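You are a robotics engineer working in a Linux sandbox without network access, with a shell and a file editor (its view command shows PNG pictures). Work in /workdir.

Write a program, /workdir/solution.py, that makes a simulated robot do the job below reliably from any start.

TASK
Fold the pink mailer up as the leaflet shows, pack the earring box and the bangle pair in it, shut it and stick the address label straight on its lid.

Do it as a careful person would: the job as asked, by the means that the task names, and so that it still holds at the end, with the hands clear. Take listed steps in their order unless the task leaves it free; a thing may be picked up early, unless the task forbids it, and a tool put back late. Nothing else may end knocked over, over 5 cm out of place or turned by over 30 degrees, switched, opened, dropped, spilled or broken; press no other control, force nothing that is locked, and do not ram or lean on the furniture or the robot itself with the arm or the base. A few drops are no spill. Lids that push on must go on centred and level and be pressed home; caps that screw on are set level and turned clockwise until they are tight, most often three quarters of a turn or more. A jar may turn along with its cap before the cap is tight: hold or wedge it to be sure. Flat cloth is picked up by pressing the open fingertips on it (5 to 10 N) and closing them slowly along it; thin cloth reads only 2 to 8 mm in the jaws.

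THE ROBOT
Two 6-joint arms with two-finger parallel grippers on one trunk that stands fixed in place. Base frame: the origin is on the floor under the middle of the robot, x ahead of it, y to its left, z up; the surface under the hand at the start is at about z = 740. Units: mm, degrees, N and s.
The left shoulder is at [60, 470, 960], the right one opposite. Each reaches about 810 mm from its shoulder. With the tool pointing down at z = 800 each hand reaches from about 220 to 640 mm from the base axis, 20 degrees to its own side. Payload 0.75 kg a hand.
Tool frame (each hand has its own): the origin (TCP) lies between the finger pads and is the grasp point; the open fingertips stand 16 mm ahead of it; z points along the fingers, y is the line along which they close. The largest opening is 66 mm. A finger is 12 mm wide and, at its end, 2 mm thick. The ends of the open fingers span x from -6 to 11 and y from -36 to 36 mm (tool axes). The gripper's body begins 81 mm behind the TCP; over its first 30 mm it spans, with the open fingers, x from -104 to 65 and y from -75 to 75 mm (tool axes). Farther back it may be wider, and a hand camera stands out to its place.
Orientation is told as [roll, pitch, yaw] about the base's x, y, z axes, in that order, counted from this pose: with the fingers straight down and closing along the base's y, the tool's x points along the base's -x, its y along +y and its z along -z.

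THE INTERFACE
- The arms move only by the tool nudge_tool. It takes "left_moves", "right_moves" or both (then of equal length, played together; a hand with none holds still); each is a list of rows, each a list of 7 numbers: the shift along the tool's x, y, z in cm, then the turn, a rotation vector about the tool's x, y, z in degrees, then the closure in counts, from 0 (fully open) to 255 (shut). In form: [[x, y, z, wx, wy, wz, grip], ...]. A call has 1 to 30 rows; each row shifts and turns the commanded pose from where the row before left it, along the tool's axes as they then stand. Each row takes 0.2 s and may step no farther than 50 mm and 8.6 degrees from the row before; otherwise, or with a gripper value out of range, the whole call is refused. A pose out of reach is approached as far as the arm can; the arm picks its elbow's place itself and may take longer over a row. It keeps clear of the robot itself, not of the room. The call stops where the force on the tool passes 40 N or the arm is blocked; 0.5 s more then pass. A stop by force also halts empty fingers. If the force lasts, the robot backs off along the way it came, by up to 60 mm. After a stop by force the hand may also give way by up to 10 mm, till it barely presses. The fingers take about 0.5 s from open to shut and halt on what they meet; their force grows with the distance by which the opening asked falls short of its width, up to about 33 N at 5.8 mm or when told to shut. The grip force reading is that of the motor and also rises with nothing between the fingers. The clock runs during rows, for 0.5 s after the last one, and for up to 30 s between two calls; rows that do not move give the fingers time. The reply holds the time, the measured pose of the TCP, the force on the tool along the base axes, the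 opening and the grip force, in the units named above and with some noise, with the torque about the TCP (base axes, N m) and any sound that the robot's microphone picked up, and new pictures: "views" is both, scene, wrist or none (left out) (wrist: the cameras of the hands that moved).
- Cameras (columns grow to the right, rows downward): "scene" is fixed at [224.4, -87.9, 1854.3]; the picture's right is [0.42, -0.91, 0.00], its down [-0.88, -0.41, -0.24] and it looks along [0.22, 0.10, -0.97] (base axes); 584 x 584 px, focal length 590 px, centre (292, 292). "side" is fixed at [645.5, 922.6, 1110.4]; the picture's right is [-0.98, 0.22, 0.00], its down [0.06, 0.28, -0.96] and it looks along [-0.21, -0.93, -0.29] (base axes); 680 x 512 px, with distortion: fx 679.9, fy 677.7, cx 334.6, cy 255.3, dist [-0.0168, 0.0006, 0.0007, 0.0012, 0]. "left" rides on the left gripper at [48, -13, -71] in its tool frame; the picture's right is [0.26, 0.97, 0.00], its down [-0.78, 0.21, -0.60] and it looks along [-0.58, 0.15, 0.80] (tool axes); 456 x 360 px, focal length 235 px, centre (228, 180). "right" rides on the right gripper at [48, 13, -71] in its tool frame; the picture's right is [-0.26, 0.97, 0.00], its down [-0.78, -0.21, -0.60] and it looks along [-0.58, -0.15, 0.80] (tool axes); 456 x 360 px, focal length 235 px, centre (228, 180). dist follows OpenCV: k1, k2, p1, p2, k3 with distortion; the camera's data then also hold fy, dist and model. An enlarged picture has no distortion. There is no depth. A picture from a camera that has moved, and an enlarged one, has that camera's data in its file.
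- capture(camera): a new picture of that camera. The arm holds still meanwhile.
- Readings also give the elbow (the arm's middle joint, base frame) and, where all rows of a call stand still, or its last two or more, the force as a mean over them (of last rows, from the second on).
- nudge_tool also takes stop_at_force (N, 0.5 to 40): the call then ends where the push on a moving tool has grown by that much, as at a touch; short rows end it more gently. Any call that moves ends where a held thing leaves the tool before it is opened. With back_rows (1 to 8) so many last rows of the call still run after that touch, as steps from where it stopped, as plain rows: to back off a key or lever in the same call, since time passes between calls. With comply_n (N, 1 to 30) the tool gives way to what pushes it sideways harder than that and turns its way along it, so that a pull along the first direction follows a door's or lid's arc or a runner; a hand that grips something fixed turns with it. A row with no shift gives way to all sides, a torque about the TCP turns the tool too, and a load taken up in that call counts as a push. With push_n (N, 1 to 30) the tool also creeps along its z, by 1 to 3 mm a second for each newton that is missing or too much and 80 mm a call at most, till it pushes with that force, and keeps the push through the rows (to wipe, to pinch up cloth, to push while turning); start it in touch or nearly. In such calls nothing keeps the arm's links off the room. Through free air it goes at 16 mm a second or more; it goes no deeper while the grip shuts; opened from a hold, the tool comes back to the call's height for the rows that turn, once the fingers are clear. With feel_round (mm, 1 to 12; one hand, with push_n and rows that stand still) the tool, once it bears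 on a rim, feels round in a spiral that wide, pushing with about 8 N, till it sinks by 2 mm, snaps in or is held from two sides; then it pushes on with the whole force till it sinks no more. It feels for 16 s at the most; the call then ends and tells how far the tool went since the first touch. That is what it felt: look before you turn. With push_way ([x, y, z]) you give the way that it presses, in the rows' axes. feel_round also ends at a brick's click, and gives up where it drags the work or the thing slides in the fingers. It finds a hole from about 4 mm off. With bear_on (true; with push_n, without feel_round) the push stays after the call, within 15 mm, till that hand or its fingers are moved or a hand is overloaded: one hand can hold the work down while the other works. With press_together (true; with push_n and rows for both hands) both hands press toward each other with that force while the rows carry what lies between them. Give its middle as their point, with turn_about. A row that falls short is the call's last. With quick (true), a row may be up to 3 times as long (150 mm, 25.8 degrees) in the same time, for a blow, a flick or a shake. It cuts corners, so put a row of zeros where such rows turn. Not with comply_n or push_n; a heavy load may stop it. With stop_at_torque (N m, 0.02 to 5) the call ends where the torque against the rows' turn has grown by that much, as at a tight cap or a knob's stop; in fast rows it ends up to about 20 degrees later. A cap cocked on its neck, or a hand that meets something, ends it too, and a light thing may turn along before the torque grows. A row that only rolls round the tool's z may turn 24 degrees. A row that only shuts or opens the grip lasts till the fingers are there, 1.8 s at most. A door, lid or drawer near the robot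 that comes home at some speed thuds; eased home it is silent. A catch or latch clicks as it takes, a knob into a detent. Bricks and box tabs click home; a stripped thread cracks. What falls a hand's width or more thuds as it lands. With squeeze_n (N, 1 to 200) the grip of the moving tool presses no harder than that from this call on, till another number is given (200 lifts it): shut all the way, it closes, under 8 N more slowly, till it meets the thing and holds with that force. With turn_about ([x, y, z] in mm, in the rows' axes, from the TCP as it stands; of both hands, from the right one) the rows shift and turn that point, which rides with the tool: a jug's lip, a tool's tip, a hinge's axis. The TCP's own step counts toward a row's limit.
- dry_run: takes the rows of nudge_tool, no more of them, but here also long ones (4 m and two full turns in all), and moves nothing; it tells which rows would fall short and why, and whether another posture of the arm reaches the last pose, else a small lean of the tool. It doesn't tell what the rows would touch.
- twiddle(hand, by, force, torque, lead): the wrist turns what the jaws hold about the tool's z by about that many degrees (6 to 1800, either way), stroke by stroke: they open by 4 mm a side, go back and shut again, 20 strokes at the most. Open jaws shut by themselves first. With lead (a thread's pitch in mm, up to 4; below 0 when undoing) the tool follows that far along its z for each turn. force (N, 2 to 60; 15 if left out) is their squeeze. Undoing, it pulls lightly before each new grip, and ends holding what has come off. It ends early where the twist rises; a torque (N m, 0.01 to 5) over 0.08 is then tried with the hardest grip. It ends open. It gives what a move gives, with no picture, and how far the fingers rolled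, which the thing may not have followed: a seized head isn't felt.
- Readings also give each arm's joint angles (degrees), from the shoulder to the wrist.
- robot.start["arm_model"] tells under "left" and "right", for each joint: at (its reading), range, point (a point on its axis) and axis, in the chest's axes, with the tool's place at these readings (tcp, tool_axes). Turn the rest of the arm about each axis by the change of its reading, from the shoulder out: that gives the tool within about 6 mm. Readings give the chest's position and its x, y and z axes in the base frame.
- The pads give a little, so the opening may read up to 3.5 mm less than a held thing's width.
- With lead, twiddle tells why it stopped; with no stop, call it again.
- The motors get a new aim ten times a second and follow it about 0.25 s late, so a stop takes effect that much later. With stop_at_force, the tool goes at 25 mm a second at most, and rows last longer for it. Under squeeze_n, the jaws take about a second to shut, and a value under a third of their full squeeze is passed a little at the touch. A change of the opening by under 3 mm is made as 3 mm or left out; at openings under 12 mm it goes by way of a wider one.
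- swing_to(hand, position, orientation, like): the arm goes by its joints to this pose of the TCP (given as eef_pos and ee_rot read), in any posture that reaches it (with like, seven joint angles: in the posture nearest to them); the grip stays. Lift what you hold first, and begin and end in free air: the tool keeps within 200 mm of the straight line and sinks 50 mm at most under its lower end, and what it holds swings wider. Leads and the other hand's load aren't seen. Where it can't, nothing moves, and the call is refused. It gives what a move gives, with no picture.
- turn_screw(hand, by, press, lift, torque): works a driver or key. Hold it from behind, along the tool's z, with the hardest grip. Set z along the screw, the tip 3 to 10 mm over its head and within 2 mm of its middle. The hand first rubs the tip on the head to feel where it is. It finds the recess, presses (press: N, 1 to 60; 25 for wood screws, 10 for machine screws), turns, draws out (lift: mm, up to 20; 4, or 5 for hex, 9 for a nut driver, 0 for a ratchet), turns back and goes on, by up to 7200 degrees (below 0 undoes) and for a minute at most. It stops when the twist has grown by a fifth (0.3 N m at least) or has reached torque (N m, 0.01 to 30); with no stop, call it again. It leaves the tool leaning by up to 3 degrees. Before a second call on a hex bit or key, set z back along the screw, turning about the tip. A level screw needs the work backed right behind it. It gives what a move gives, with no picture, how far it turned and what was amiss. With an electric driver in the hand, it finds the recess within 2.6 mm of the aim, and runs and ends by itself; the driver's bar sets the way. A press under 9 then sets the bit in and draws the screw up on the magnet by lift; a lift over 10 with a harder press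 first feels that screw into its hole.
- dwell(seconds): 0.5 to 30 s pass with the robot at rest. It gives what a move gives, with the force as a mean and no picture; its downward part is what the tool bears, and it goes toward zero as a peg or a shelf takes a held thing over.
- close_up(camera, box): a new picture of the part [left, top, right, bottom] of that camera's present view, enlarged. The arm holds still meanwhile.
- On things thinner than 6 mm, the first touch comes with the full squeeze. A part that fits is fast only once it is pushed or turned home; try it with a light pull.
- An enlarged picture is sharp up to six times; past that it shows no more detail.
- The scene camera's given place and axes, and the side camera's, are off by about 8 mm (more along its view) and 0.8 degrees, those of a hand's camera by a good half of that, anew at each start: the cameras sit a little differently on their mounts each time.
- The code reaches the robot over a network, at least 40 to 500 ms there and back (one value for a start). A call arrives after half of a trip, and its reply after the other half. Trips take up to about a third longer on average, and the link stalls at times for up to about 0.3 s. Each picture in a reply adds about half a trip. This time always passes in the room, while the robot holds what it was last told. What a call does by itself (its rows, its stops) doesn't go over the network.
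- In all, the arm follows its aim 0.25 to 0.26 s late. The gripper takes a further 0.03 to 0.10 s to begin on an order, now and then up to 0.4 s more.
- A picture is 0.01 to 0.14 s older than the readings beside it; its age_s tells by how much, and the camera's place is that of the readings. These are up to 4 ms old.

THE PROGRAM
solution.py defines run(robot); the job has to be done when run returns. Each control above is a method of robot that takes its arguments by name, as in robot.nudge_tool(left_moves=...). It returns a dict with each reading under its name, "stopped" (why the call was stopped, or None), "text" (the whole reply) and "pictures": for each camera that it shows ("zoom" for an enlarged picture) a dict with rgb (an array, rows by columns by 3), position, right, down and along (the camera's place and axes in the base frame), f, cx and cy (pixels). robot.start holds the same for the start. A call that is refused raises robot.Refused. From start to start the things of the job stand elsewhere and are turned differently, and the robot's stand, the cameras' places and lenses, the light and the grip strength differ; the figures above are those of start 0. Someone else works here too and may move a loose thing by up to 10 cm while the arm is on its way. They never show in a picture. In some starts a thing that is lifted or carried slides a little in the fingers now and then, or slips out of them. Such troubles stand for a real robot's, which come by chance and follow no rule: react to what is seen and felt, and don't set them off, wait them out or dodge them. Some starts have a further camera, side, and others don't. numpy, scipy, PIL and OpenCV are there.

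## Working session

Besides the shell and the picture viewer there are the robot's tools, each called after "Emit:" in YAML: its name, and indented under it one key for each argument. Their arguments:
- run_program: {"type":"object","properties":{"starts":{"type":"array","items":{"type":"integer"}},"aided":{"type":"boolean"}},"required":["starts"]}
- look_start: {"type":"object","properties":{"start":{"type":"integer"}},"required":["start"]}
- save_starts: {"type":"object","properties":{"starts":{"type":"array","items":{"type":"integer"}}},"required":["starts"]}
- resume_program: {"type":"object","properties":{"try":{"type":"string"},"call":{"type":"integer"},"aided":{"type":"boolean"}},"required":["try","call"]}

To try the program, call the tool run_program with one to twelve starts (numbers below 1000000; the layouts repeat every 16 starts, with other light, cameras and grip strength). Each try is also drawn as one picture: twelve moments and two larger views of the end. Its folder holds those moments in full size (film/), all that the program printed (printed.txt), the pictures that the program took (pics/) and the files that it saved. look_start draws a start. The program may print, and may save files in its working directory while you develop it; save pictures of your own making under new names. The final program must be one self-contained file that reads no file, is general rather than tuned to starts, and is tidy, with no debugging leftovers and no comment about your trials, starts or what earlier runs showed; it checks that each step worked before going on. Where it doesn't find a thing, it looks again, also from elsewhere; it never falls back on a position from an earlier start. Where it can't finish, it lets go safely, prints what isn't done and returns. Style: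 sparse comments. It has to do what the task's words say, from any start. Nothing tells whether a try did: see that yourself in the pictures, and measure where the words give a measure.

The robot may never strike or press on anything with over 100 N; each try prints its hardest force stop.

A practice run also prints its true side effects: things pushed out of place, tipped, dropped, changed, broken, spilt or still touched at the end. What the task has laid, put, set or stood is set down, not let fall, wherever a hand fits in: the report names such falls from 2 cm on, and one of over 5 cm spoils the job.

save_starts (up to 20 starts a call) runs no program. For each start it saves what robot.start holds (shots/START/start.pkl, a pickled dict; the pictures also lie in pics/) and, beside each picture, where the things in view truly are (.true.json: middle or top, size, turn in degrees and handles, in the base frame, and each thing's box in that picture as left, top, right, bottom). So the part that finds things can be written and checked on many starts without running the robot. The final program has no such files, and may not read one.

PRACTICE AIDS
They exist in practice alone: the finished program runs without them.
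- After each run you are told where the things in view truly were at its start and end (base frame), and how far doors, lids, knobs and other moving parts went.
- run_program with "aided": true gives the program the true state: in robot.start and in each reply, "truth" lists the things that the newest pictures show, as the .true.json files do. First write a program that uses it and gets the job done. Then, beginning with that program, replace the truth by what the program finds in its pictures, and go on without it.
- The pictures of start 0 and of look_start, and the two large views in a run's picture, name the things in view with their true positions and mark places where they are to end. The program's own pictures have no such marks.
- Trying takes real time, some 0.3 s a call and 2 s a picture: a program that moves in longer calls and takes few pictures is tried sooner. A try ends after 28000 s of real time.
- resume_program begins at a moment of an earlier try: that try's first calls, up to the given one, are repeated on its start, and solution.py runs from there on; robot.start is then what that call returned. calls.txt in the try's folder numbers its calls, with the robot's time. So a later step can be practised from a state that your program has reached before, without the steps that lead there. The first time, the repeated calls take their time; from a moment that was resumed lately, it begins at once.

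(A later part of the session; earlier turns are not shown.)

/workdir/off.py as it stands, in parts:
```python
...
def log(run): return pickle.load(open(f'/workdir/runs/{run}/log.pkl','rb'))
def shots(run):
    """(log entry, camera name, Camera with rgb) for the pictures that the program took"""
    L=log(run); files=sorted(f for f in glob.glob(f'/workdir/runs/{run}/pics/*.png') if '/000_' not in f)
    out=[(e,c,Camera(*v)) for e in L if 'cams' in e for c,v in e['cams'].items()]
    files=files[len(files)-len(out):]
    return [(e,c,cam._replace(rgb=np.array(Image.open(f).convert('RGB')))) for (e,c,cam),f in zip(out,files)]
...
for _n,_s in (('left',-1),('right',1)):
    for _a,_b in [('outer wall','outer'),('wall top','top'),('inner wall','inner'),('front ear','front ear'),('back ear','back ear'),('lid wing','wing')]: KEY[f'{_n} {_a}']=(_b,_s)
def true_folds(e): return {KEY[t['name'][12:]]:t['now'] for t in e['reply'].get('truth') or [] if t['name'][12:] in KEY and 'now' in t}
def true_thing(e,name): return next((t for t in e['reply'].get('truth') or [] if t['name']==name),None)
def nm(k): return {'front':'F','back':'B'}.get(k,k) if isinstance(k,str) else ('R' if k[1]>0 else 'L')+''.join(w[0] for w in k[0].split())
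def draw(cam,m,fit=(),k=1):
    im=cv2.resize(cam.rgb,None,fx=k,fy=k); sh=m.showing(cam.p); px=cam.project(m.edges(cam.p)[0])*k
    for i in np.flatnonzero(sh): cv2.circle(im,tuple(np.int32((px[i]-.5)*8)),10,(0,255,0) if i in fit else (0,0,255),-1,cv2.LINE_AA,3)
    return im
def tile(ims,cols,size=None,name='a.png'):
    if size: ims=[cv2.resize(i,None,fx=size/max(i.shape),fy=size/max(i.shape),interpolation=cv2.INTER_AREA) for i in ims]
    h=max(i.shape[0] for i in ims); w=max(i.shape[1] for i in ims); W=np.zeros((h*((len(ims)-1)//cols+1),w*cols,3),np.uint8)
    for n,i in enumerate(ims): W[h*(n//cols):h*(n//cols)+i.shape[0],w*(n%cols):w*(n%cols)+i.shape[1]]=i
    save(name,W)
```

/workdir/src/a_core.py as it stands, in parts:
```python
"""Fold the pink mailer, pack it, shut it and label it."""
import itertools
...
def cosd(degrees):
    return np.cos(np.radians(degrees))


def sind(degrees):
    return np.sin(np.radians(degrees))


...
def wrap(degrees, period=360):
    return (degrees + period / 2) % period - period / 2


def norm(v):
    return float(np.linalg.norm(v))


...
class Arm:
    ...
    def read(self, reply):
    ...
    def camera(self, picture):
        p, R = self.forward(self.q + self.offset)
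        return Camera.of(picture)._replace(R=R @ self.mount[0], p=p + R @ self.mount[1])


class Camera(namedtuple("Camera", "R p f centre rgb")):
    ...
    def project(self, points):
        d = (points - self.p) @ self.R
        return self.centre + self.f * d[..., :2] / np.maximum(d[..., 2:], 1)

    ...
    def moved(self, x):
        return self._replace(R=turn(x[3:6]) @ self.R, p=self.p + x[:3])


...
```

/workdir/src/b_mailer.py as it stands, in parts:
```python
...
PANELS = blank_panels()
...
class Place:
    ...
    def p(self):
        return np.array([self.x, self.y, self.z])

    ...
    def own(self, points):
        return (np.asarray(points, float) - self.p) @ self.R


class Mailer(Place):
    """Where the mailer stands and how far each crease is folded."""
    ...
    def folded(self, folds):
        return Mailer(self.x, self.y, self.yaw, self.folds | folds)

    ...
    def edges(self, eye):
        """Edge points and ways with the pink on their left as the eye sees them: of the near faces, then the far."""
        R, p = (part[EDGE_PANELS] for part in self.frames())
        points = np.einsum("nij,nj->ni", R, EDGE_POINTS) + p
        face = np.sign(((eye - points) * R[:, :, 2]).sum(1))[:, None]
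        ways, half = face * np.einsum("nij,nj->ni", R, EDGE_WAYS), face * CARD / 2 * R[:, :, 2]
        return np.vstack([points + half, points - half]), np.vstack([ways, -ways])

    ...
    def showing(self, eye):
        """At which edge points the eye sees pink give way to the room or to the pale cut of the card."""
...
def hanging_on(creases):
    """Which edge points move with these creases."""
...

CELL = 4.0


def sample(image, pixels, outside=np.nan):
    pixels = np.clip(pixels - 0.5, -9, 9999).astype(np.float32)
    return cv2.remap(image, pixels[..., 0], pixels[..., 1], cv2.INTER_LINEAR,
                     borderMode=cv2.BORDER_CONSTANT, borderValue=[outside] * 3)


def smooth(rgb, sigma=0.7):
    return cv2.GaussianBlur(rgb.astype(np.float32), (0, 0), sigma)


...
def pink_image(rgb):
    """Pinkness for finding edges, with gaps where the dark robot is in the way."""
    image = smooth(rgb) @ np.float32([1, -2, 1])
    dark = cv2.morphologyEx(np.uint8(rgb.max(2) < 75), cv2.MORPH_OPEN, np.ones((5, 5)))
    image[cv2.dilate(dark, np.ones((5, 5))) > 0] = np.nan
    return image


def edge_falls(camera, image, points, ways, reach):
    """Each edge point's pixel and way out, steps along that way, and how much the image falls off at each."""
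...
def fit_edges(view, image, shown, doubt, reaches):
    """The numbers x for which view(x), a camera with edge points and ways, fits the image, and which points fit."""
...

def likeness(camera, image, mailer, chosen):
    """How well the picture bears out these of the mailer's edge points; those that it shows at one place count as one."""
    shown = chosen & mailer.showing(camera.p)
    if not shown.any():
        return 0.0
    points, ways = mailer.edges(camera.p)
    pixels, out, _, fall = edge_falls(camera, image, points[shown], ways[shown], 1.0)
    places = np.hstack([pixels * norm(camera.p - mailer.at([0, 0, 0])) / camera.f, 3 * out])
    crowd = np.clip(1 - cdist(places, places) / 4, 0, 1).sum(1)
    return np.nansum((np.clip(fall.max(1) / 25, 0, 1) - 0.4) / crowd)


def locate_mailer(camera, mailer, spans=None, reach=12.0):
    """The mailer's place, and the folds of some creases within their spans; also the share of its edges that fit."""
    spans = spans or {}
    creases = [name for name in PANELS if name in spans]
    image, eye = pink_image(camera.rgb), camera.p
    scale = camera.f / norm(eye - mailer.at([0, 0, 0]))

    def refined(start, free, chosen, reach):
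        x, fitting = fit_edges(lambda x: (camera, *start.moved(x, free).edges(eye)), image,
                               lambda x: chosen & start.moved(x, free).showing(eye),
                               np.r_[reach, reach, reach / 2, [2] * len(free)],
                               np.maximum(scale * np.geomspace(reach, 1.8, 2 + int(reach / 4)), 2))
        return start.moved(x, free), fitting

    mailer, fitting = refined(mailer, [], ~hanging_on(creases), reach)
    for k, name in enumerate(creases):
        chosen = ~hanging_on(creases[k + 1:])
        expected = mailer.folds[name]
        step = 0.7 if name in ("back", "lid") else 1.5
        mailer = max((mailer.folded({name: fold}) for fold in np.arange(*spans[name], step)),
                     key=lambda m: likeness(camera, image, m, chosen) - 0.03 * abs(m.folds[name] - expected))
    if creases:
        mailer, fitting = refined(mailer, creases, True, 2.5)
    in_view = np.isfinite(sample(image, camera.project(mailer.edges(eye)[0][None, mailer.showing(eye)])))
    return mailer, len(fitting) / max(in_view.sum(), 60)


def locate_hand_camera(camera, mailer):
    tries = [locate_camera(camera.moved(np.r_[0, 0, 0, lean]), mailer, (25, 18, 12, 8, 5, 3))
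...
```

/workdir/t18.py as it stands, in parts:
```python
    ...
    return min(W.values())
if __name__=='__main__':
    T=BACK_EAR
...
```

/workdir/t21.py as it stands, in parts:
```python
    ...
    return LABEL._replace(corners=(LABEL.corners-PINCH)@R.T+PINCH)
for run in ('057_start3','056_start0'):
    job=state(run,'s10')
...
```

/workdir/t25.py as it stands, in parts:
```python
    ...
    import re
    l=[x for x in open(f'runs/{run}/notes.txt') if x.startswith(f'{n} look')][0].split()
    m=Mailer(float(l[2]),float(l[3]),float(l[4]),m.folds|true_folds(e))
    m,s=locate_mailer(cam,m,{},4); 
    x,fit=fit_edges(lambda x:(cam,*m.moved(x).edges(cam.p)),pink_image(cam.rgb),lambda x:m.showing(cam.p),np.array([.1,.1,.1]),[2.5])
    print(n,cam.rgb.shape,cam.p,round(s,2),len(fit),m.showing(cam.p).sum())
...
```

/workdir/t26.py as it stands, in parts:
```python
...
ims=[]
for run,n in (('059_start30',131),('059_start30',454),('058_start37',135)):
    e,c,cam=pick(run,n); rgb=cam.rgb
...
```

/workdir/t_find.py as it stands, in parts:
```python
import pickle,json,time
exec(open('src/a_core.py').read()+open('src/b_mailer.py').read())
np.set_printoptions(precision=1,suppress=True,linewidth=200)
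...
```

View /workdir/a.png

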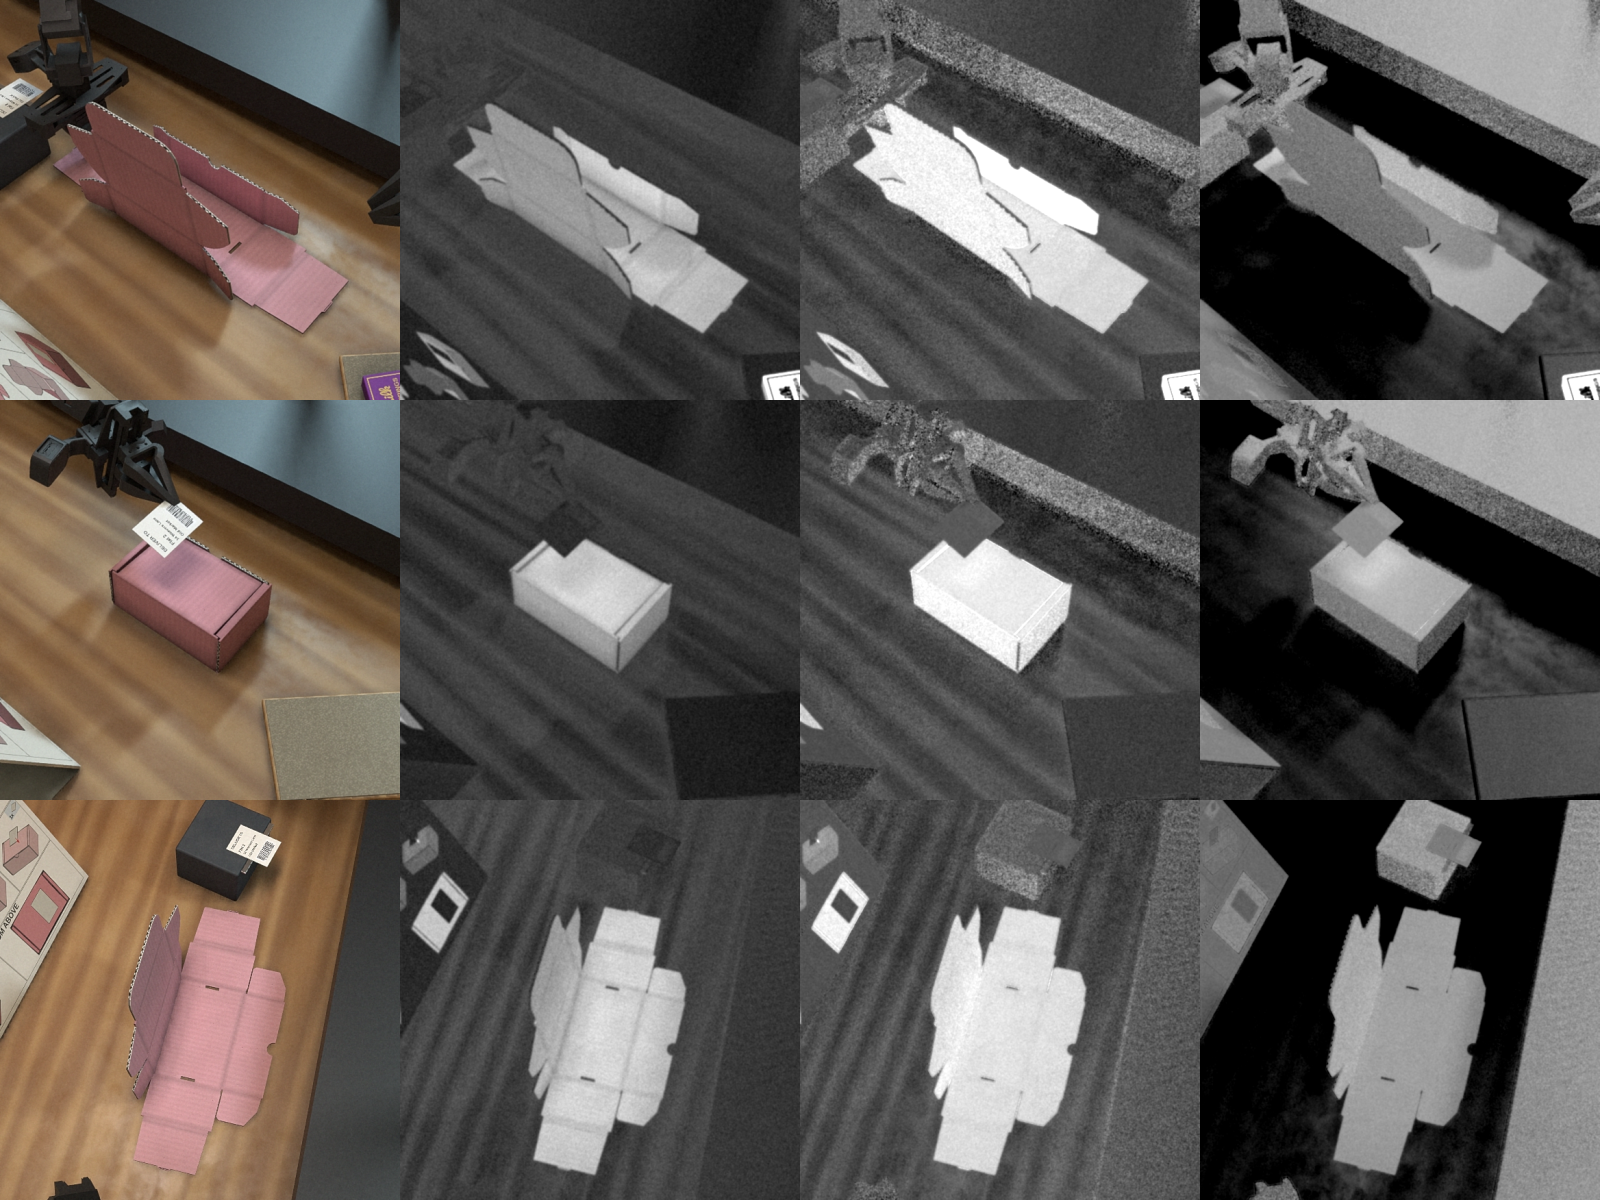

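```bash
cd /workdir && cat > t27.py <<'EOF'
"""re-run every look of saved runs with other pinkness images"""
from off import *
import re,multiprocessing as mp
G=globals()
OLD=pink_image
def logpink(k,add=12,top=9):
    def f(rgb):
        image=k*np.minimum(np.log(smooth(rgb)+add)@np.float32([1,-2,1]),top)
        dark = cv2.morphologyEx(np.uint8(rgb.max(2) < 75), cv2.MORPH_OPEN, np.ones((5, 5)))
        image[cv2.dilate(dark, np.ones((5, 5))) > 0] = np.nan
        return image
    return f
VAR={'old':OLD,'log150':logpink(150),'log110':logpink(110),'log150c':logpink(150,12,0.42),'log200/50':logpink(200,50)}
INV={nm(k):k for k in PANELS}
def span(k,ks):
    if k in('back','front'): return (60,100) if len(ks)>1 else (0,125)
    if k=='lid': return (-20,100) if 'tuck' in ks else (-20,60)
    if k=='tuck': return (-10,110)
    return {'back ear':(-30,130),'front ear':(-30,130),'wing':(-10,130),'outer':(20,95),'top':(45,90),'inner':(0,100)}[k[0]]
def cases(run):
    S=shots(run); true={}; out=[]; belief=dict.fromkeys(PANELS,0.); Lg=log(run); at=0
    for l in open(f'runs/{run}/notes.txt'):
        w=l.split()
        if len(w)<2 or w[1]!='look': continue
        n=int(w[0]); e,c,cam=[s for s in S if s[0]['n']<=n and s[1]=='zoom'][-1]
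        for x in Lg:
            if at<x['n']<=n and 'reply' in x and x['cams']: true|=true_folds(x)
        at=n
        ks=[INV[v.split('=')[0]] for v in l.split(' T:')[0].split()[6:]]
        t=true_thing(e,'pink mailer')
        if not t: continue
        nominal={k:(0 if abs(v)<20 else v) for k,v in true.items()}
        if nominal.get('front',0)>45 and nominal.get(('outer',-1),0)<45 and 'back' not in ks: nominal['back']=belief['back']
        prior=Mailer(t['centre'][0]+3,t['centre'][1]-3,t['yaw']+1,nominal|{k:(0 if true.get(k,0)<30 else 58 if k=='tuck' and true[k]<75 else 90) for k in ks})
        for v in l.split(' T:')[0].split()[6:]: belief[INV[v.split('=')[0]]]=float(v.split('=')[1])
        out.append((run,n,cam,prior,{k:span(k,ks) for k in ks},dict(true),t))
    return out
def work(c):
    run,n,cam,prior,spans,true,t=c; res={}
    for name in NAMES:
        G['pink_image']=VAR[name]
        m,s=locate_mailer(cam,prior,spans,12)
        res[name]=(s,np.array(t['centre'][:2])-m.p[:2],wrap(t['yaw']-m.yaw),{nm(k):m.folds[k]-true.get(k,0) for k in spans})
    return run,n,res
RUNS=['056_start0','057_start3','057_start15','058_start37','059_start30','058_start30']
if __name__=='__main__':
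    NAMES=sys.argv[1:]
    C=[c for r in RUNS for c in cases(r)]
    R=mp.Pool(2).map(work,C); pickle.dump(R,open('t27.pkl','wb'))
    for run in RUNS:
        for name in NAMES:
            r=[(n,x[name]) for a,n,x in R if a==run]; s=np.array([v[0] for _,v in r]); d=np.array([norm(v[1]) for _,v in r]); y=np.array([abs(v[2]) for _,v in r])
            bad=[f'{n}:{k}{e:+.0f}' for n,v in r for k,e in v[3].items() if abs(e)>(3 if k in('B','lid') else 7)]
            print(f'{run} {name:10} s {s.min():.2f} {np.median(s):.2f} d {np.median(d):.1f} {d.max():.1f} yaw {y.max():.1f}',' '.join(bad))
EOF
time python3 t27.py old log150 log110 log150c log200/50
```

```text
056_start0 old        s 0.22 0.48 d 1.7 3.1 yaw 1.0 447:lid-7
056_start0 log150     s 0.22 0.48 d 1.7 3.1 yaw 1.0 447:lid-7
056_start0 log110     s 0.22 0.48 d 1.7 3.1 yaw 1.0 447:lid-7
056_start0 log150c    s 0.22 0.48 d 1.7 3.1 yaw 1.0 447:lid-7
056_start0 log200/50  s 0.22 0.48 d 1.7 3.1 yaw 1.0 447:lid-7
057_start3 old        s 0.27 0.46 d 6.3 7.5 yaw 0.6 136:F-11 428:Lw+8 442:lid-10
057_start3 log150     s 0.27 0.46 d 6.3 7.5 yaw 0.6 136:F-11 428:Lw+8 442:lid-10
057_start3 log110     s 0.27 0.46 d 6.3 7.5 yaw 0.6 136:F-11 428:Lw+8 442:lid-10
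057_start3 log150c    s 0.27 0.46 d 6.3 7.5 yaw 0.6 136:F-11 428:Lw+8 442:lid-10
057_start3 log200/50  s 0.27 0.46 d 6.3 7.5 yaw 0.6 136:F-11 428:Lw+8 442:lid-10
057_start15 old        s 0.17 0.56 d 7.2 8.1 yaw 0.9 175:F-13 365:lid+5 436:Rw+92
057_start15 log150     s 0.17 0.56 d 7.2 8.1 yaw 0.9 175:F-13 365:lid+5 436:Rw+92
057_start15 log110     s 0.17 0.56 d 7.2 8.1 yaw 0.9 175:F-13 365:lid+5 436:Rw+92
057_start15 log150c    s 0.17 0.56 d 7.2 8.1 yaw 0.9 175:F-13 365:lid+5 436:Rw+92
057_start15 log200/50  s 0.17 0.56 d 7.2 8.1 yaw 0.9 175:F-13 365:lid+5 436:Rw+92
058_start37 old        s 0.20 0.42 d 3.1 12.1 yaw 2.0 416:lid-17
058_start37 log150     s 0.20 0.42 d 3.1 12.1 yaw 2.0 416:lid-17
058_start37 log110     s 0.20 0.42 d 3.1 12.1 yaw 2.0 416:lid-17
058_start37 log150c    s 0.20 0.42 d 3.1 12.1 yaw 2.0 416:lid-17
058_start37 log200/50  s 0.20 0.42 d 3.1 12.1 yaw 2.0 416:lid-17
059_start30 old        s 0.18 0.36 d 1.6 8.0 yaw 1.0 131:F-9 210:Rfe+18 228:Rfe+18 238:Rfe+18 247:Rfe+18 376:Rw-45 429:lid-5 429:tuck-20
059_start30 log150     s 0.18 0.36 d 1.6 8.0 yaw 1.0 131:F-9 210:Rfe+18 228:Rfe+18 238:Rfe+18 247:Rfe+18 376:Rw-45 429:lid-5 429:tuck-20
059_start30 log110     s 0.18 0.36 d 1.6 8.0 yaw 1.0 131:F-9 210:Rfe+18 228:Rfe+18 238:Rfe+18 247:Rfe+18 376:Rw-45 429:lid-5 429:tuck-20
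059_start30 log150c    s 0.18 0.36 d 1.6 8.0 yaw 1.0 131:F-9 210:Rfe+18 228:Rfe+18 238:Rfe+18 247:Rfe+18 376:Rw-45 429:lid-5 429:tuck-20
059_start30 log200/50  s 0.18 0.36 d 1.6 8.0 yaw 1.0 131:F-9 210:Rfe+18 228:Rfe+18 238:Rfe+18 247:Rfe+18 376:Rw-45 429:lid-5 429:tuck-20
058_start30 old        s 0.13 0.50 d 0.7 7.8 yaw 1.3 134:F-8 231:Lo+23 231:Lt+54 231:Li-82 277:Lo+21 277:Lt+38 277:Li-62
058_start30 log150     s 0.13 0.50 d 0.7 7.8 yaw 1.3 134:F-8 231:Lo+23 231:Lt+54 231:Li-82 277:Lo+21 277:Lt+38 277:Li-62
058_start30 log110     s 0.13 0.50 d 0.7 7.8 yaw 1.3 134:F-8 231:Lo+23 231:Lt+54 231:Li-82 277:Lo+21 277:Lt+38 277:Li-62
058_start30 log150c    s 0.13 0.50 d 0.7 7.8 yaw 1.3 134:F-8 231:Lo+23 231:Lt+54 231:Li-82 277:Lo+21 277:Lt+38 277:Li-62
058_start30 log200/50  s 0.13 0.50 d 0.7 7.8 yaw 1.3 134:F-8 231:Lo+23 231:Lt+54 231:Li-82 277:Lo+21 277:Lt+38 277:Li-62
real	7m59.514s
user	15m0.939s
sys	0m1.282s
```

```bash
cd /workdir && sed -i 's/^G=globals()/G=locate_mailer.__globals__/' t27.py && export OMP_NUM_THREADS=1 OPENBLAS_NUM_THREADS=1 && time python3 t27.py log150 log200/50
```

```text
056_start0 log150     s 0.24 0.41 d 1.4 2.8 yaw 1.0 104:F+10 433:tuck+7 447:lid-10
056_start0 log200/50  s 0.24 0.43 d 1.4 2.8 yaw 1.0 104:F+9 447:lid-9
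057_start3 log150     s 0.28 0.47 d 6.2 7.1 yaw 0.7 136:F-11 407:Lw+7 428:Lw+10 442:lid-11
057_start3 log200/50  s 0.28 0.47 d 6.2 7.1 yaw 0.7 136:F-11 407:Lw+7 428:Lw+9 442:lid-13
057_start15 log150     s 0.17 0.44 d 7.3 8.6 yaw 0.9 175:F-26 365:lid+5 382:lid+5 436:Rw+92
057_start15 log200/50  s 0.16 0.46 d 7.2 8.4 yaw 1.1 175:F-26 365:lid+5 405:lid+5 436:Rw+92
058_start37 log150     s 0.18 0.42 d 3.7 5.9 yaw 1.8 224:Rbe+9 416:lid-10
058_start37 log200/50  s 0.22 0.43 d 3.6 5.8 yaw 1.8 224:Rbe+9 416:lid-10
059_start30 log150     s 0.13 0.45 d 1.3 7.8 yaw 1.3 131:F-8 210:Rfe+18 228:Rfe+18 238:Rfe+18 247:Rfe+18 376:Rw-43 386:Rw-49 415:tuck-8 415:Lw+9 429:lid-5 429:tuck-20
059_start30 log200/50  s 0.17 0.44 d 1.3 7.8 yaw 1.2 131:F-8 210:Rfe+18 228:Rfe+18 238:Rfe+18 247:Rfe+18 376:Rw-44 386:Rw-49 429:lid-5 429:tuck-20
058_start30 log150     s 0.11 0.42 d 1.0 7.7 yaw 1.1 134:F-7 231:Lo+17 231:Lt+61 231:Li-80 277:Lo+22 277:Lt+81
058_start30 log200/50  s 0.14 0.44 d 0.9 7.5 yaw 1.1 134:F-7 231:Lo+20 231:Lt+85 231:Li+11 277:Lo+22 277:Lt+38 277:Li-63
real	3m26.362s
user	6m27.839s
sys	0m1.161s
```

```bash
cd /workdir && cat > t28.py <<'EOF'
from t27 import *
import t27
ims=[]; C={}
G['pink_image']=VAR[sys.argv[1]]
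for spec in sys.argv[2:]:
    run,n=spec.split(':'); n=int(n)
    if run not in C: C[run]=cases(run)
    _,_,cam,prior,spans,true,t=[c for c in C[run] if c[1]==n][0]
    m,s=locate_mailer(cam,prior,spans,12)
    x,fit=fit_edges(lambda x:(cam,*m.moved(x).edges(cam.p)),G['pink_image'](cam.rgb),lambda x:m.showing(cam.p),np.array([.1,.1,.1]),[2.5])
    print(spec,cam.rgb.shape,round(s,2),len(fit),m.showing(cam.p).sum(),'scale',round(cam.f/norm(cam.p-m.p),2),m.own(t['centre']),t.get('tilt'),{nm(k):(round(m.folds[k]),round(true.get(k,0))) for k in PANELS if abs(m.folds[k]-true.get(k,0))>2})
    im=draw(cam,m,set(fit),2); px=cam.project(m.edges(cam.p)[0][m.showing(cam.p)])*2; a=np.maximum(px.min(0)-40,0).astype(int); b=(px.max(0)+40).astype(int)
    ims.append(im[a[1]:b[1],a[0]:b[0]])
tile(ims,2,760)
EOF
python3 t28.py log200/50 059_start30:131 059_start30:376 059_start30:386 059_start30:454
```

```text
059_start30:131 (584, 584, 3) 0.25 105 454 scale 1.13 [ 0.8 -7.8  2. ] 0 {'F': (80, 88), 'B': (87, 83), 'Rfe': (0, -18), 'Rbe': (0, -11), 'Rw': (0, 3), 'Lbe': (0, -13)}
059_start30:376 (584, 584, 3) 0.43 113 351 scale 1.15 [1.1 1.9 4. ] 2 {'Rfe': (0, -18), 'Rw': (47, 91)}
059_start30:386 (584, 584, 3) 0.47 133 356 scale 1.13 [1.6 1.  3. ] 1 {'Rfe': (0, -18), 'Rw': (48, 97)}
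059_start30:454 (584, 584, 3) 0.38 109 312 scale 1.13 [-0.5  0.4  1. ] 0 {'Rfe': (0, -18)}
```

View /workdir/a.png

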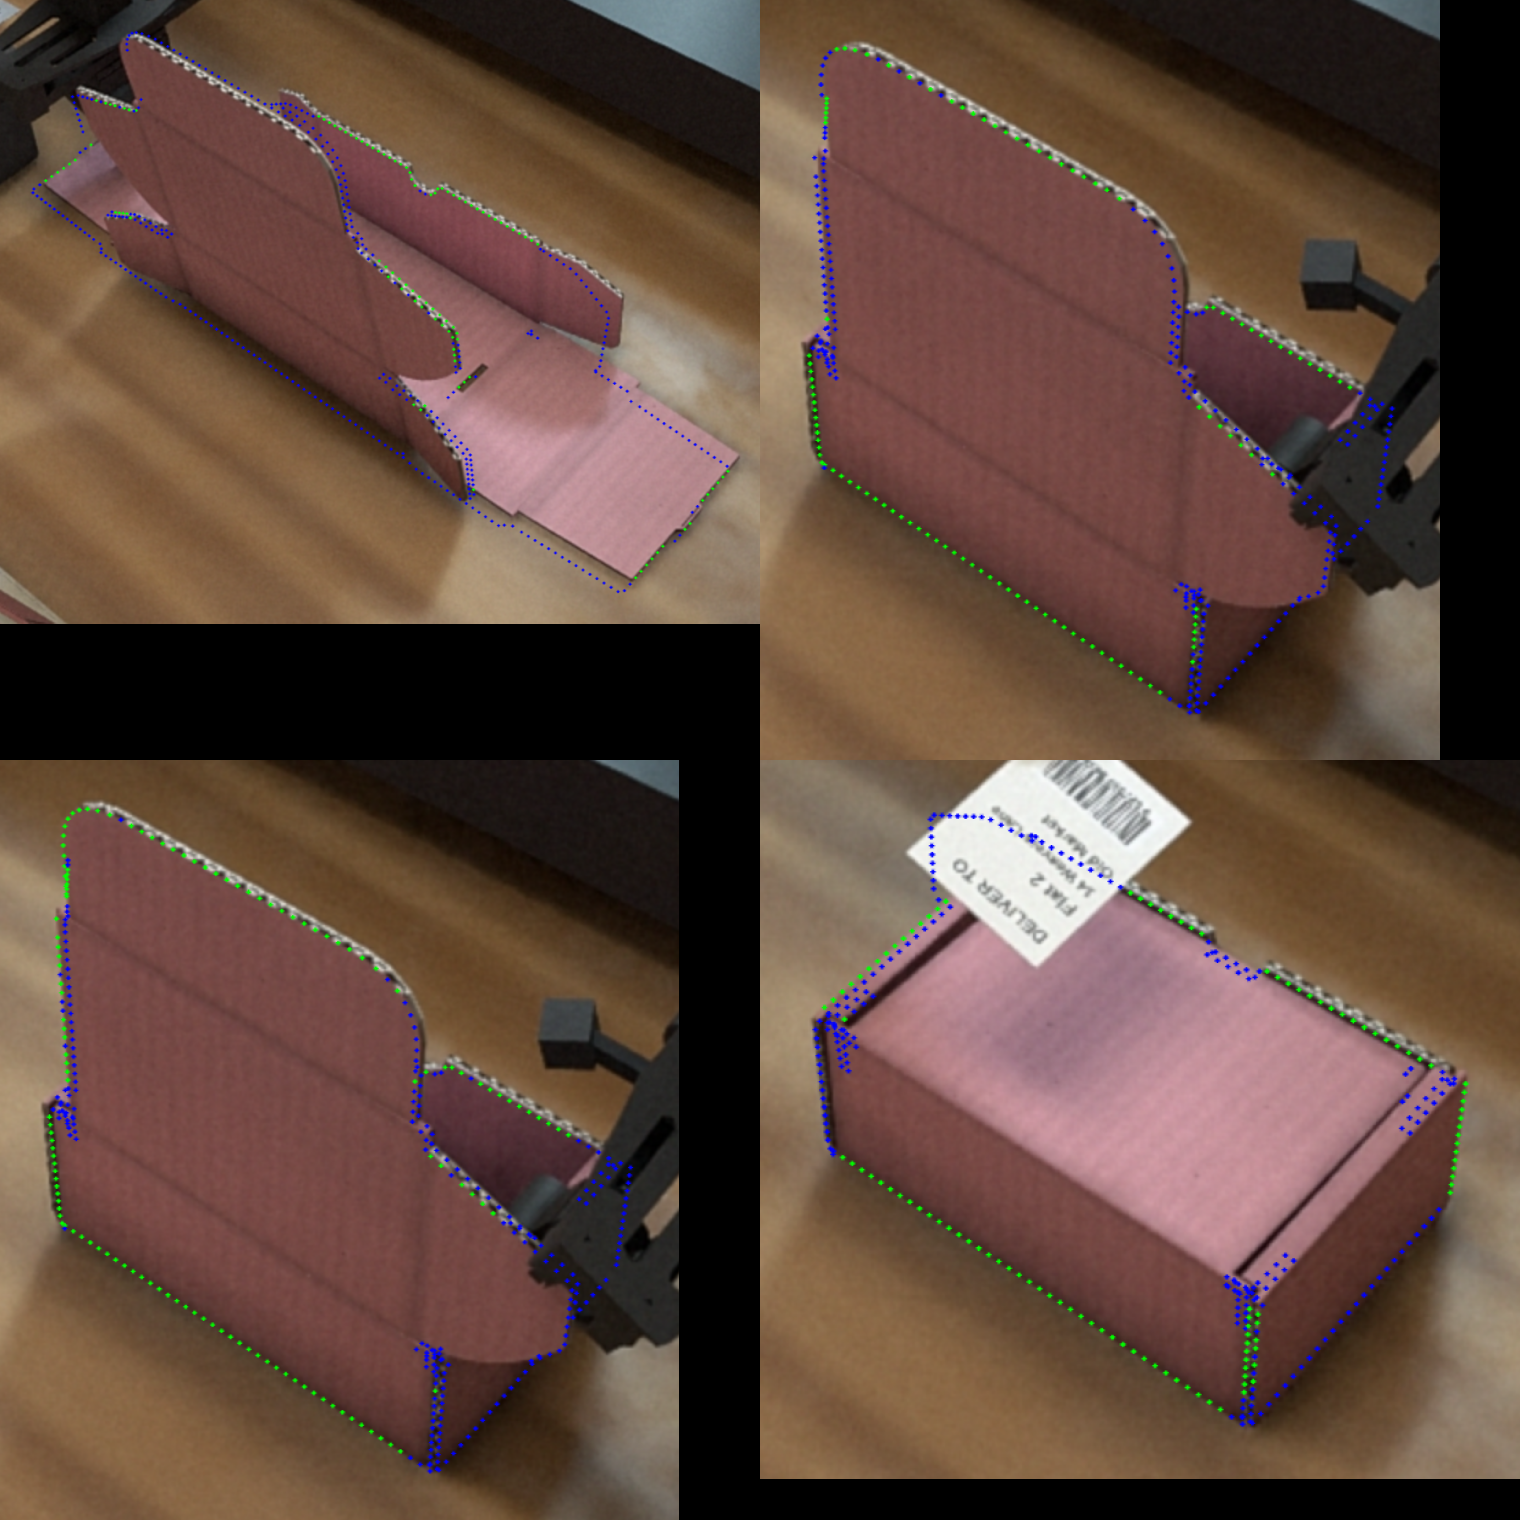

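```bash
cd /workdir && cp -r src src_bak_059 && python3 - <<'EOF'
import re
p='src/b_mailer.py'; s=open(p).read()
s=s.replace('''    image = smooth(rgb) @ np.float32([1, -2, 1])
    dark''','''    image = np.log(smooth(rgb) + 50) @ np.float32([200, -400, 200])
    dark''')
old=s[s.index('def likeness('):s.index('def locate_mailer(')]
new='''def borne_out(camera, image, mailer, chosen, reach):
    """For those of the chosen edge points that are in view: how clear an edge the picture has there, and their weights."""
    shown = chosen & mailer.showing(camera.p)
    if not shown.any():
        return np.zeros(0), np.zeros(0)
    points, ways = mailer.edges(camera.p)
    pixels, out, _, fall = edge_falls(camera, image, points[shown], ways[shown], reach)
    places = np.hstack([pixels * norm(camera.p - mailer.p) / camera.f, 3 * out])
    crowd = np.clip(1 - cdist(places, places) / 4, 0, 1).sum(1)
    clear = np.clip(fall.max(1) / 25, 0, 1)
    return np.nan_to_num(clear), np.isfinite(clear) / crowd


'''
s=s.replace(old,new)
s=s.replace('''        return start.moved(x, free), fitting

    mailer, fitting = refined(mailer, [], ~hanging_on(creases), reach)
    for k, name in enumerate(creases):
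        chosen = ~hanging_on(creases[k + 1:])
        expected = mailer.folds[name]
        step = 0.7 if name in ("back", "lid") else 1.5
        mailer = max((mailer.folded({name: fold}) for fold in np.arange(*spans[name], step)),
                     key=lambda m: likeness(camera, image, m, chosen) - 0.03 * abs(m.folds[name] - expected))
    if creases:
        mailer, fitting = refined(mailer, creases, True, 2.5)
    in_view = np.isfinite(sample(image, camera.project(mailer.edges(eye)[0][None, mailer.showing(eye)])))
    return mailer, len(fitting) / max(in_view.sum(), 60)
''','''        return start.moved(x, free)

    def likeness(name, fold, chosen):
        clear, weights = borne_out(camera, image, mailer.folded({name: fold}), chosen, 1.0)
        return (clear - 0.4) @ weights - PRIOR * abs(fold - mailer.folds[name])

    mailer = refined(mailer, [], ~hanging_on(creases), reach)
    for k, name in enumerate(creases):
        chosen = ~hanging_on(creases[k + 1:])
        folds = np.arange(*spans[name], 0.7 if name in ("back", "lid") else 1.5)
        mailer = mailer.folded({name: max(folds, key=lambda fold: likeness(name, fold, chosen))})
    if creases:
        mailer = refined(mailer, creases, True, 2.5)
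    clear, weights = borne_out(camera, image, mailer, True, 1.5 * scale)
    return mailer, (clear > 0.6) @ weights / max(weights.sum(), 50)
''').replace("        x, fitting = fit_edges(lambda x: (camera, *start.moved(x, free).edges(eye)), image,\n                               lambda x: chosen & start.moved(x, free).showing(eye),\n                               np.r_[reach, reach, reach / 2, [2] * len(free)],\n                               np.maximum","        x, _ = fit_edges(lambda x: (camera, *start.moved(x, free).edges(eye)), image,\n                         lambda x: chosen & start.moved(x, free).showing(eye),\n                         np.r_[reach, reach, reach / 2, [2] * len(free)],\n                         np.maximum")
s=s.replace('scale = camera.f / norm(eye - mailer.at([0, 0, 0]))','scale = camera.f / norm(eye - mailer.p)').replace('CELL = 4.0\n','CELL = 4.0\nPRIOR = 0.1\n')
open(p,'w').write(s)
p='t27.py'; s=open(p).read()
s=s.replace("VAR={'old':OLD,","def lin(rgb): return np.where(np.isnan(OLD(rgb)),np.nan,smooth(rgb)@np.float32([1,-2,1])).astype(np.float32)\nVAR={'new':OLD,'lin':lin,")
s=s.replace("        out.append((run,n,cam,prior,{k:span(k,ks) for k in ks},dict(true),t))","        sp={k:span(k,ks) if k!='front' else (0,125) for k in ks}\n        if prior.folds['back']>45 and prior.folds['outer',-1]<80: sp={'back':(60,100)}|sp\n        out.append((run,n,cam,prior,sp,dict(true),t))")
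s=s.replace("        res[name]=(s,","        rng=np.random.default_rng(n); a=rng.uniform(0,360); d=rng.uniform(20,80)\n        w,sw=locate_mailer(cam,prior.moved([d*cosd(a),d*sind(a),rng.uniform(-10,10)]),{},12)\n        res['w'+name]=sw if norm(w.p-m.p)>8 else 0\n        res[name]=(s,")
s=s.replace("yaw {y.max():.1f}'","yaw {y.max():.1f} wrong {np.round(np.sort([x[\"w\"+name] for a,n,x in R if a==run])[-3:]*100)}'")
open(p,'w').write(s)
EOF
export OMP_NUM_THREADS=1 OPENBLAS_NUM_THREADS=1 && time python3 t27.py new lin
```

```text
056_start0 new        s 0.55 0.82 d 1.4 2.5 yaw 1.0 wrong [41. 50. 58.] 447:lid-9
056_start0 lin        s 0.54 0.83 d 1.6 2.4 yaw 1.0 wrong [43. 43. 50.] 447:lid-7
057_start3 new        s 0.54 0.82 d 6.1 7.1 yaw 2.1 wrong [24. 31. 31.] 111:B-3 136:F-8 407:Lw+7 428:Lw+9 442:lid-6
057_start3 lin        s 0.50 0.79 d 6.3 7.5 yaw 2.0 wrong [28. 30. 35.] 111:B-3 136:F-8 428:Lw+8 442:lid-7
057_start15 new        s 0.42 0.87 d 7.2 7.9 yaw 1.3 wrong [52. 53. 53.] 150:B-3 175:F-20 250:B+5 365:lid+5 405:lid+5 436:Rw+92
057_start15 lin        s 0.40 0.85 d 7.2 7.8 yaw 2.7 wrong [53. 56. 58.] 150:B-3 175:B+3 175:F-8 250:B+5 365:lid+5 436:Rw+92
058_start37 new        s 0.57 0.84 d 3.6 5.8 yaw 1.8 wrong [42. 44. 48.] 224:Rbe+9 416:lid-10
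058_start37 lin        s 0.44 0.73 d 3.1 12.1 yaw 2.0 wrong [40. 40. 42.] 416:lid-6
059_start30 new        s 0.49 0.76 d 1.1 5.6 yaw 1.2 wrong [35. 38. 42.] 108:B-3 210:Rfe+18 228:Rfe+18 238:Rfe+18 247:Rfe+18 429:lid-5 429:tuck-20
059_start30 lin        s 0.36 0.62 d 1.5 5.3 yaw 1.0 wrong [25. 32. 33.] 108:B-3 210:Rfe+18 228:Rfe+18 238:Rfe+18 247:Rfe+18 429:lid-5 429:tuck-20
058_start30 new        s 0.69 0.74 d 0.7 1.9 yaw 0.7 wrong [14. 15. 27.] 109:B-4 231:Lo+16 231:Lt+44 231:Li-58 277:Lo+20 277:Lt+38 277:Li-59
058_start30 lin        s 0.59 0.73 d 0.6 1.8 yaw 0.8 wrong [12. 14. 26.] 109:B-3 231:Lo+16 231:Lt+45 231:Li-58 277:Lo+20 277:Lt+38 277:Li-60
real	4m0.626s
user	7m43.270s
sys	0m0.905s
```

```bash
cd /workdir && python3 - <<'EOF'
import pickle
R=pickle.load(open('t27.pkl','rb'))
print([(r[4:],n,round(x['new'][0],2)) for r,n,x in R if x['new'][0]<0.62])
EOF
python3 t28.py new 057_start15:175 057_start15:250 058_start37:416 057_start3:136
```

```text
[('start0', 239, np.float64(0.58)), ('start0', 314, np.float64(0.55)), ('start3', 136, np.float64(0.56)), ('start3', 205, np.float64(0.56)), ('start3', 270, np.float64(0.54)), ('start15', 250, np.float64(0.59)), ('start15', 318, np.float64(0.55)), ('start15', 365, np.float64(0.42)), ('start15', 405, np.float64(0.47)), ('start37', 212, np.float64(0.57)), ('start37', 286, np.float64(0.6)), ('start30', 199, np.float64(0.49)), ('start30', 275, np.float64(0.57)), ('start30', 433, np.float64(0.62)), ('start30', 454, np.float64(0.57)), ('start30', 472, np.float64(0.62)), ('start30', 482, np.float64(0.61)), ('start30', 492, np.float64(0.62))]
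057_start15:175 (584, 584, 3) 0.69 104 407 scale 1.03 [-3.7  0.4  2. ] 0 {'F': (68, 88), 'B': (85, 82), 'Rfe': (0, -12), 'Rbe': (0, -11), 'Rw': (0, 3), 'Lbe': (0, -12)}
057_start15:250 (584, 584, 3) 0.59 186 545 scale 1.02 [-3.5  5.4  1. ] 0 {'B': (90, 85), 'Rfe': (0, -12), 'Rbe': (0, -11), 'Rw': (0, 4)}
058_start37:416 (584, 584, 3) 0.79 161 375 scale 0.96 [3.5 1.4 1. ] 0 {'lid': (82, 92), 'tuck': (91, 88)}
057_start3:136 (584, 584, 3) 0.56 90 451 scale 1.1 [-0.5 -1.8  2. ] 0 {'F': (81, 88), 'B': (85, 83), 'Rfe': (0, -19), 'Rbe': (0, -14), 'Rw': (0, 4), 'Lbe': (0, -13)}
```

View /workdir/a.png

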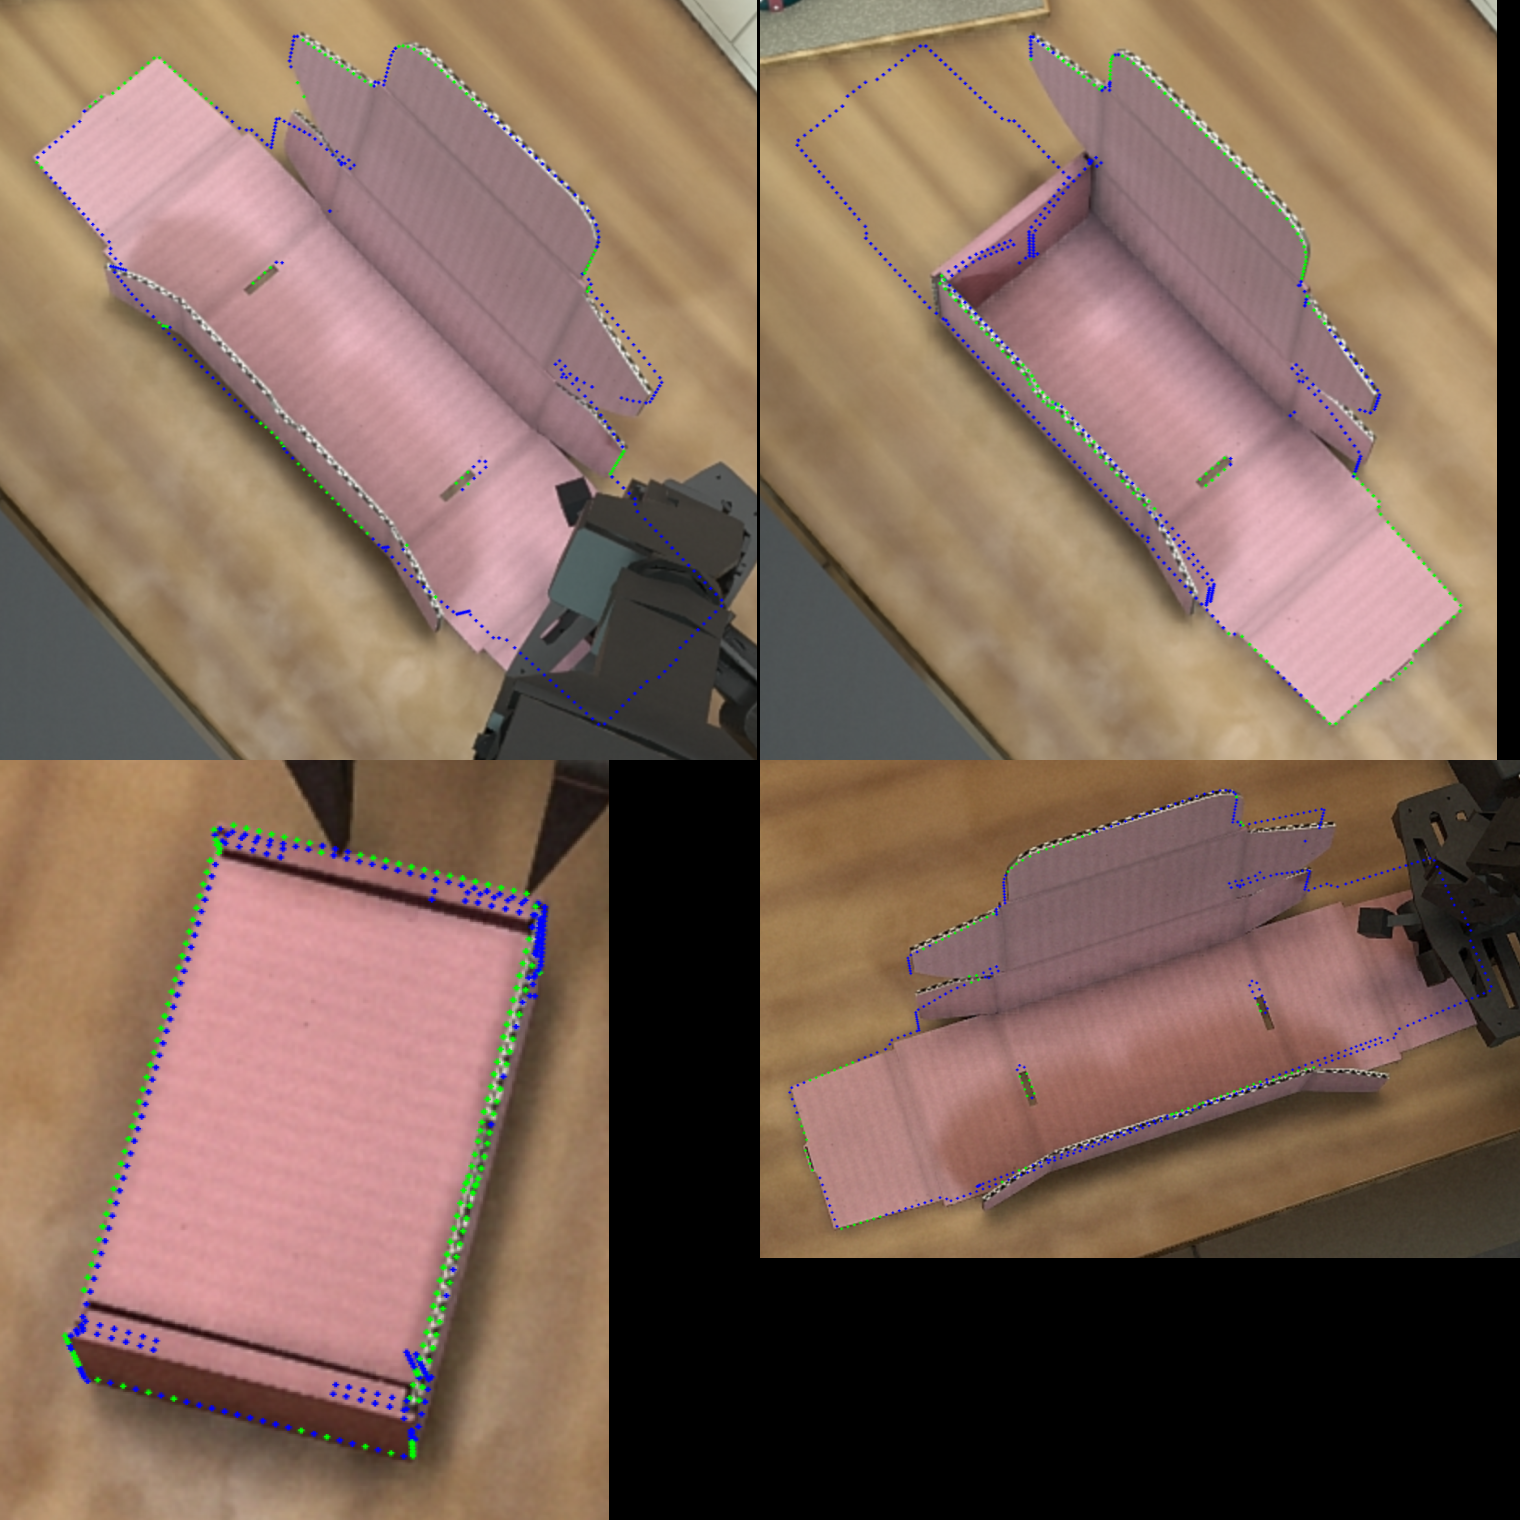

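```bash
cd /workdir && python3 - <<'EOF'
from off import *
L=log('059_start30')
for e in L:
    if 208<=e['n']<=224:
        print(e['n'],e['name'],e.get('refused',''),{k:np.round(v) for k,v in e.get('q',{}).items()}, np.round(e['args']['like']) if 'args' in e and 'like' in e['args'] else '', np.round(e['args']['position']) if 'args' in e and 'like' in e['args'] else '')
for run in ['056_start0','057_start3','057_start15','058_start37','059_start30']:
    L=log(run); print(run)
    for p,e in zip(L,L[1:]):
        if e['name']=='swing_to' and 'args' in e and 'q' in p:
            h=e['args']['hand']
            if abs(e['q'][h]-p['q'][h]).max()>20: print('  ',e['n'],h,np.round(p['q'][h]),np.round(e['q'][h]),round(e['reply']['t']-p['reply']['t'],1))
EOF
grep -n "^21[0-3]" runs/059_start30/calls.txt | cut -c1-400
```

```text
208 nudge_tool  {'left': array([  38.,   20.,  129., -110.,  -28., -114.]), 'right': array([ 19., -10., 127.,  41.,  32., 110.])}  
209 nudge_tool  {'left': array([  38.,   20.,  129., -110.,  -28., -115.]), 'right': array([ 19., -10., 127.,  41.,  32., 110.])}  
210 close_up  {'left': array([  38.,   20.,  129., -110.,  -28., -115.]), 'right': array([ 19., -10., 127.,  41.,  32., 110.])}  
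211 nudge_tool  {'left': array([  38.,   20.,  129., -110.,  -28., -115.]), 'right': array([ 34.,  -3., 119.,  41.,  33., 110.])}  
212 swing_to swing_to was refused: it found no way there; nothing moved {}  
213 swing_to  {'left': array([  38.,   20.,  129., -110.,  -28., -115.]), 'right': array([ 34.,  -3., 119.,  41.,  33., 110.])} [  38.   19.    0.  129. -110.  -28. -115.] [305. 167. 802.]
214 nudge_tool  {'left': array([  38.,   20.,  129., -110.,  -28., -114.]), 'right': array([ 34.,  -3., 119.,  41.,  33., 110.])}  
215 nudge_tool  {'left': array([  34.,    3.,  129., -134.,  -39.,  -90.]), 'right': array([ 34.,  -3., 119.,  41.,  33., 110.])}  
216 nudge_tool  {'left': array([ -16.,  -11.,  128., -134.,  -39.,  -90.]), 'right': array([ 34.,  -3., 119.,  41.,  33., 110.])}  
217 swing_to  {'left': array([ -16.,  -11.,  128., -134.,  -39.,  -90.]), 'right': array([ 34.,  -3., 119.,  41.,  33., 110.])} [ 34.  -3.   0. 118.  41.  32. 110.] [ 379. -170.  992.]
218 nudge_tool  {'left': array([ -16.,  -11.,  128., -134.,  -39.,  -90.]), 'right': array([ 34.,  -3., 120.,  40.,  32., 110.])}  
219 close_up  {'left': array([ -16.,  -11.,  128., -134.,  -39.,  -90.]), 'right': array([ 34.,  -3., 120.,  40.,  32., 110.])}  
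220 capture  {'left': array([ -16.,  -11.,  128., -134.,  -39.,  -90.]), 'right': array([ 34.,  -3., 120.,  40.,  32., 110.])}  
221 nudge_tool  {'left': array([  39.,    9.,  127., -130.,  -33.,  -90.]), 'right': array([ 34.,  -3., 120.,  40.,  32., 110.])}  
222 nudge_tool  {'left': array([  39.,   20.,  129., -110.,  -27., -114.]), 'right': array([ 34.,  -3., 120.,  40.,  32., 111.])}  
223 nudge_tool  {'left': array([  38.,   20.,  129., -109.,  -27., -115.]), 'right': array([ 34.,  -3., 120.,  40.,  32., 110.])}  
224 nudge_tool  {'left': array([  38.,   20.,  129., -110.,  -27., -114.]), 'right': array([ 34.,  -3., 120.,  40.,  32., 110.])}  
056_start0
   2 right [62. 25. 77.  0. 80. 61.] [-10. -24. 119.   0.  86. -10.] 2.4
   88 left [ 14. -11. 128.  69.  42. -28.] [  14.  -11.  128. -111.  -40.  152.] 4.6
210:210 440.2 s close_up
211:211 443.0 s nudge_tool
212:212 443.9 s swing_to
213:213 445.6 s nudge_toolTraceback (most recent call last):
  File "<stdin>", line 11, in <module>
KeyError: 't'
```

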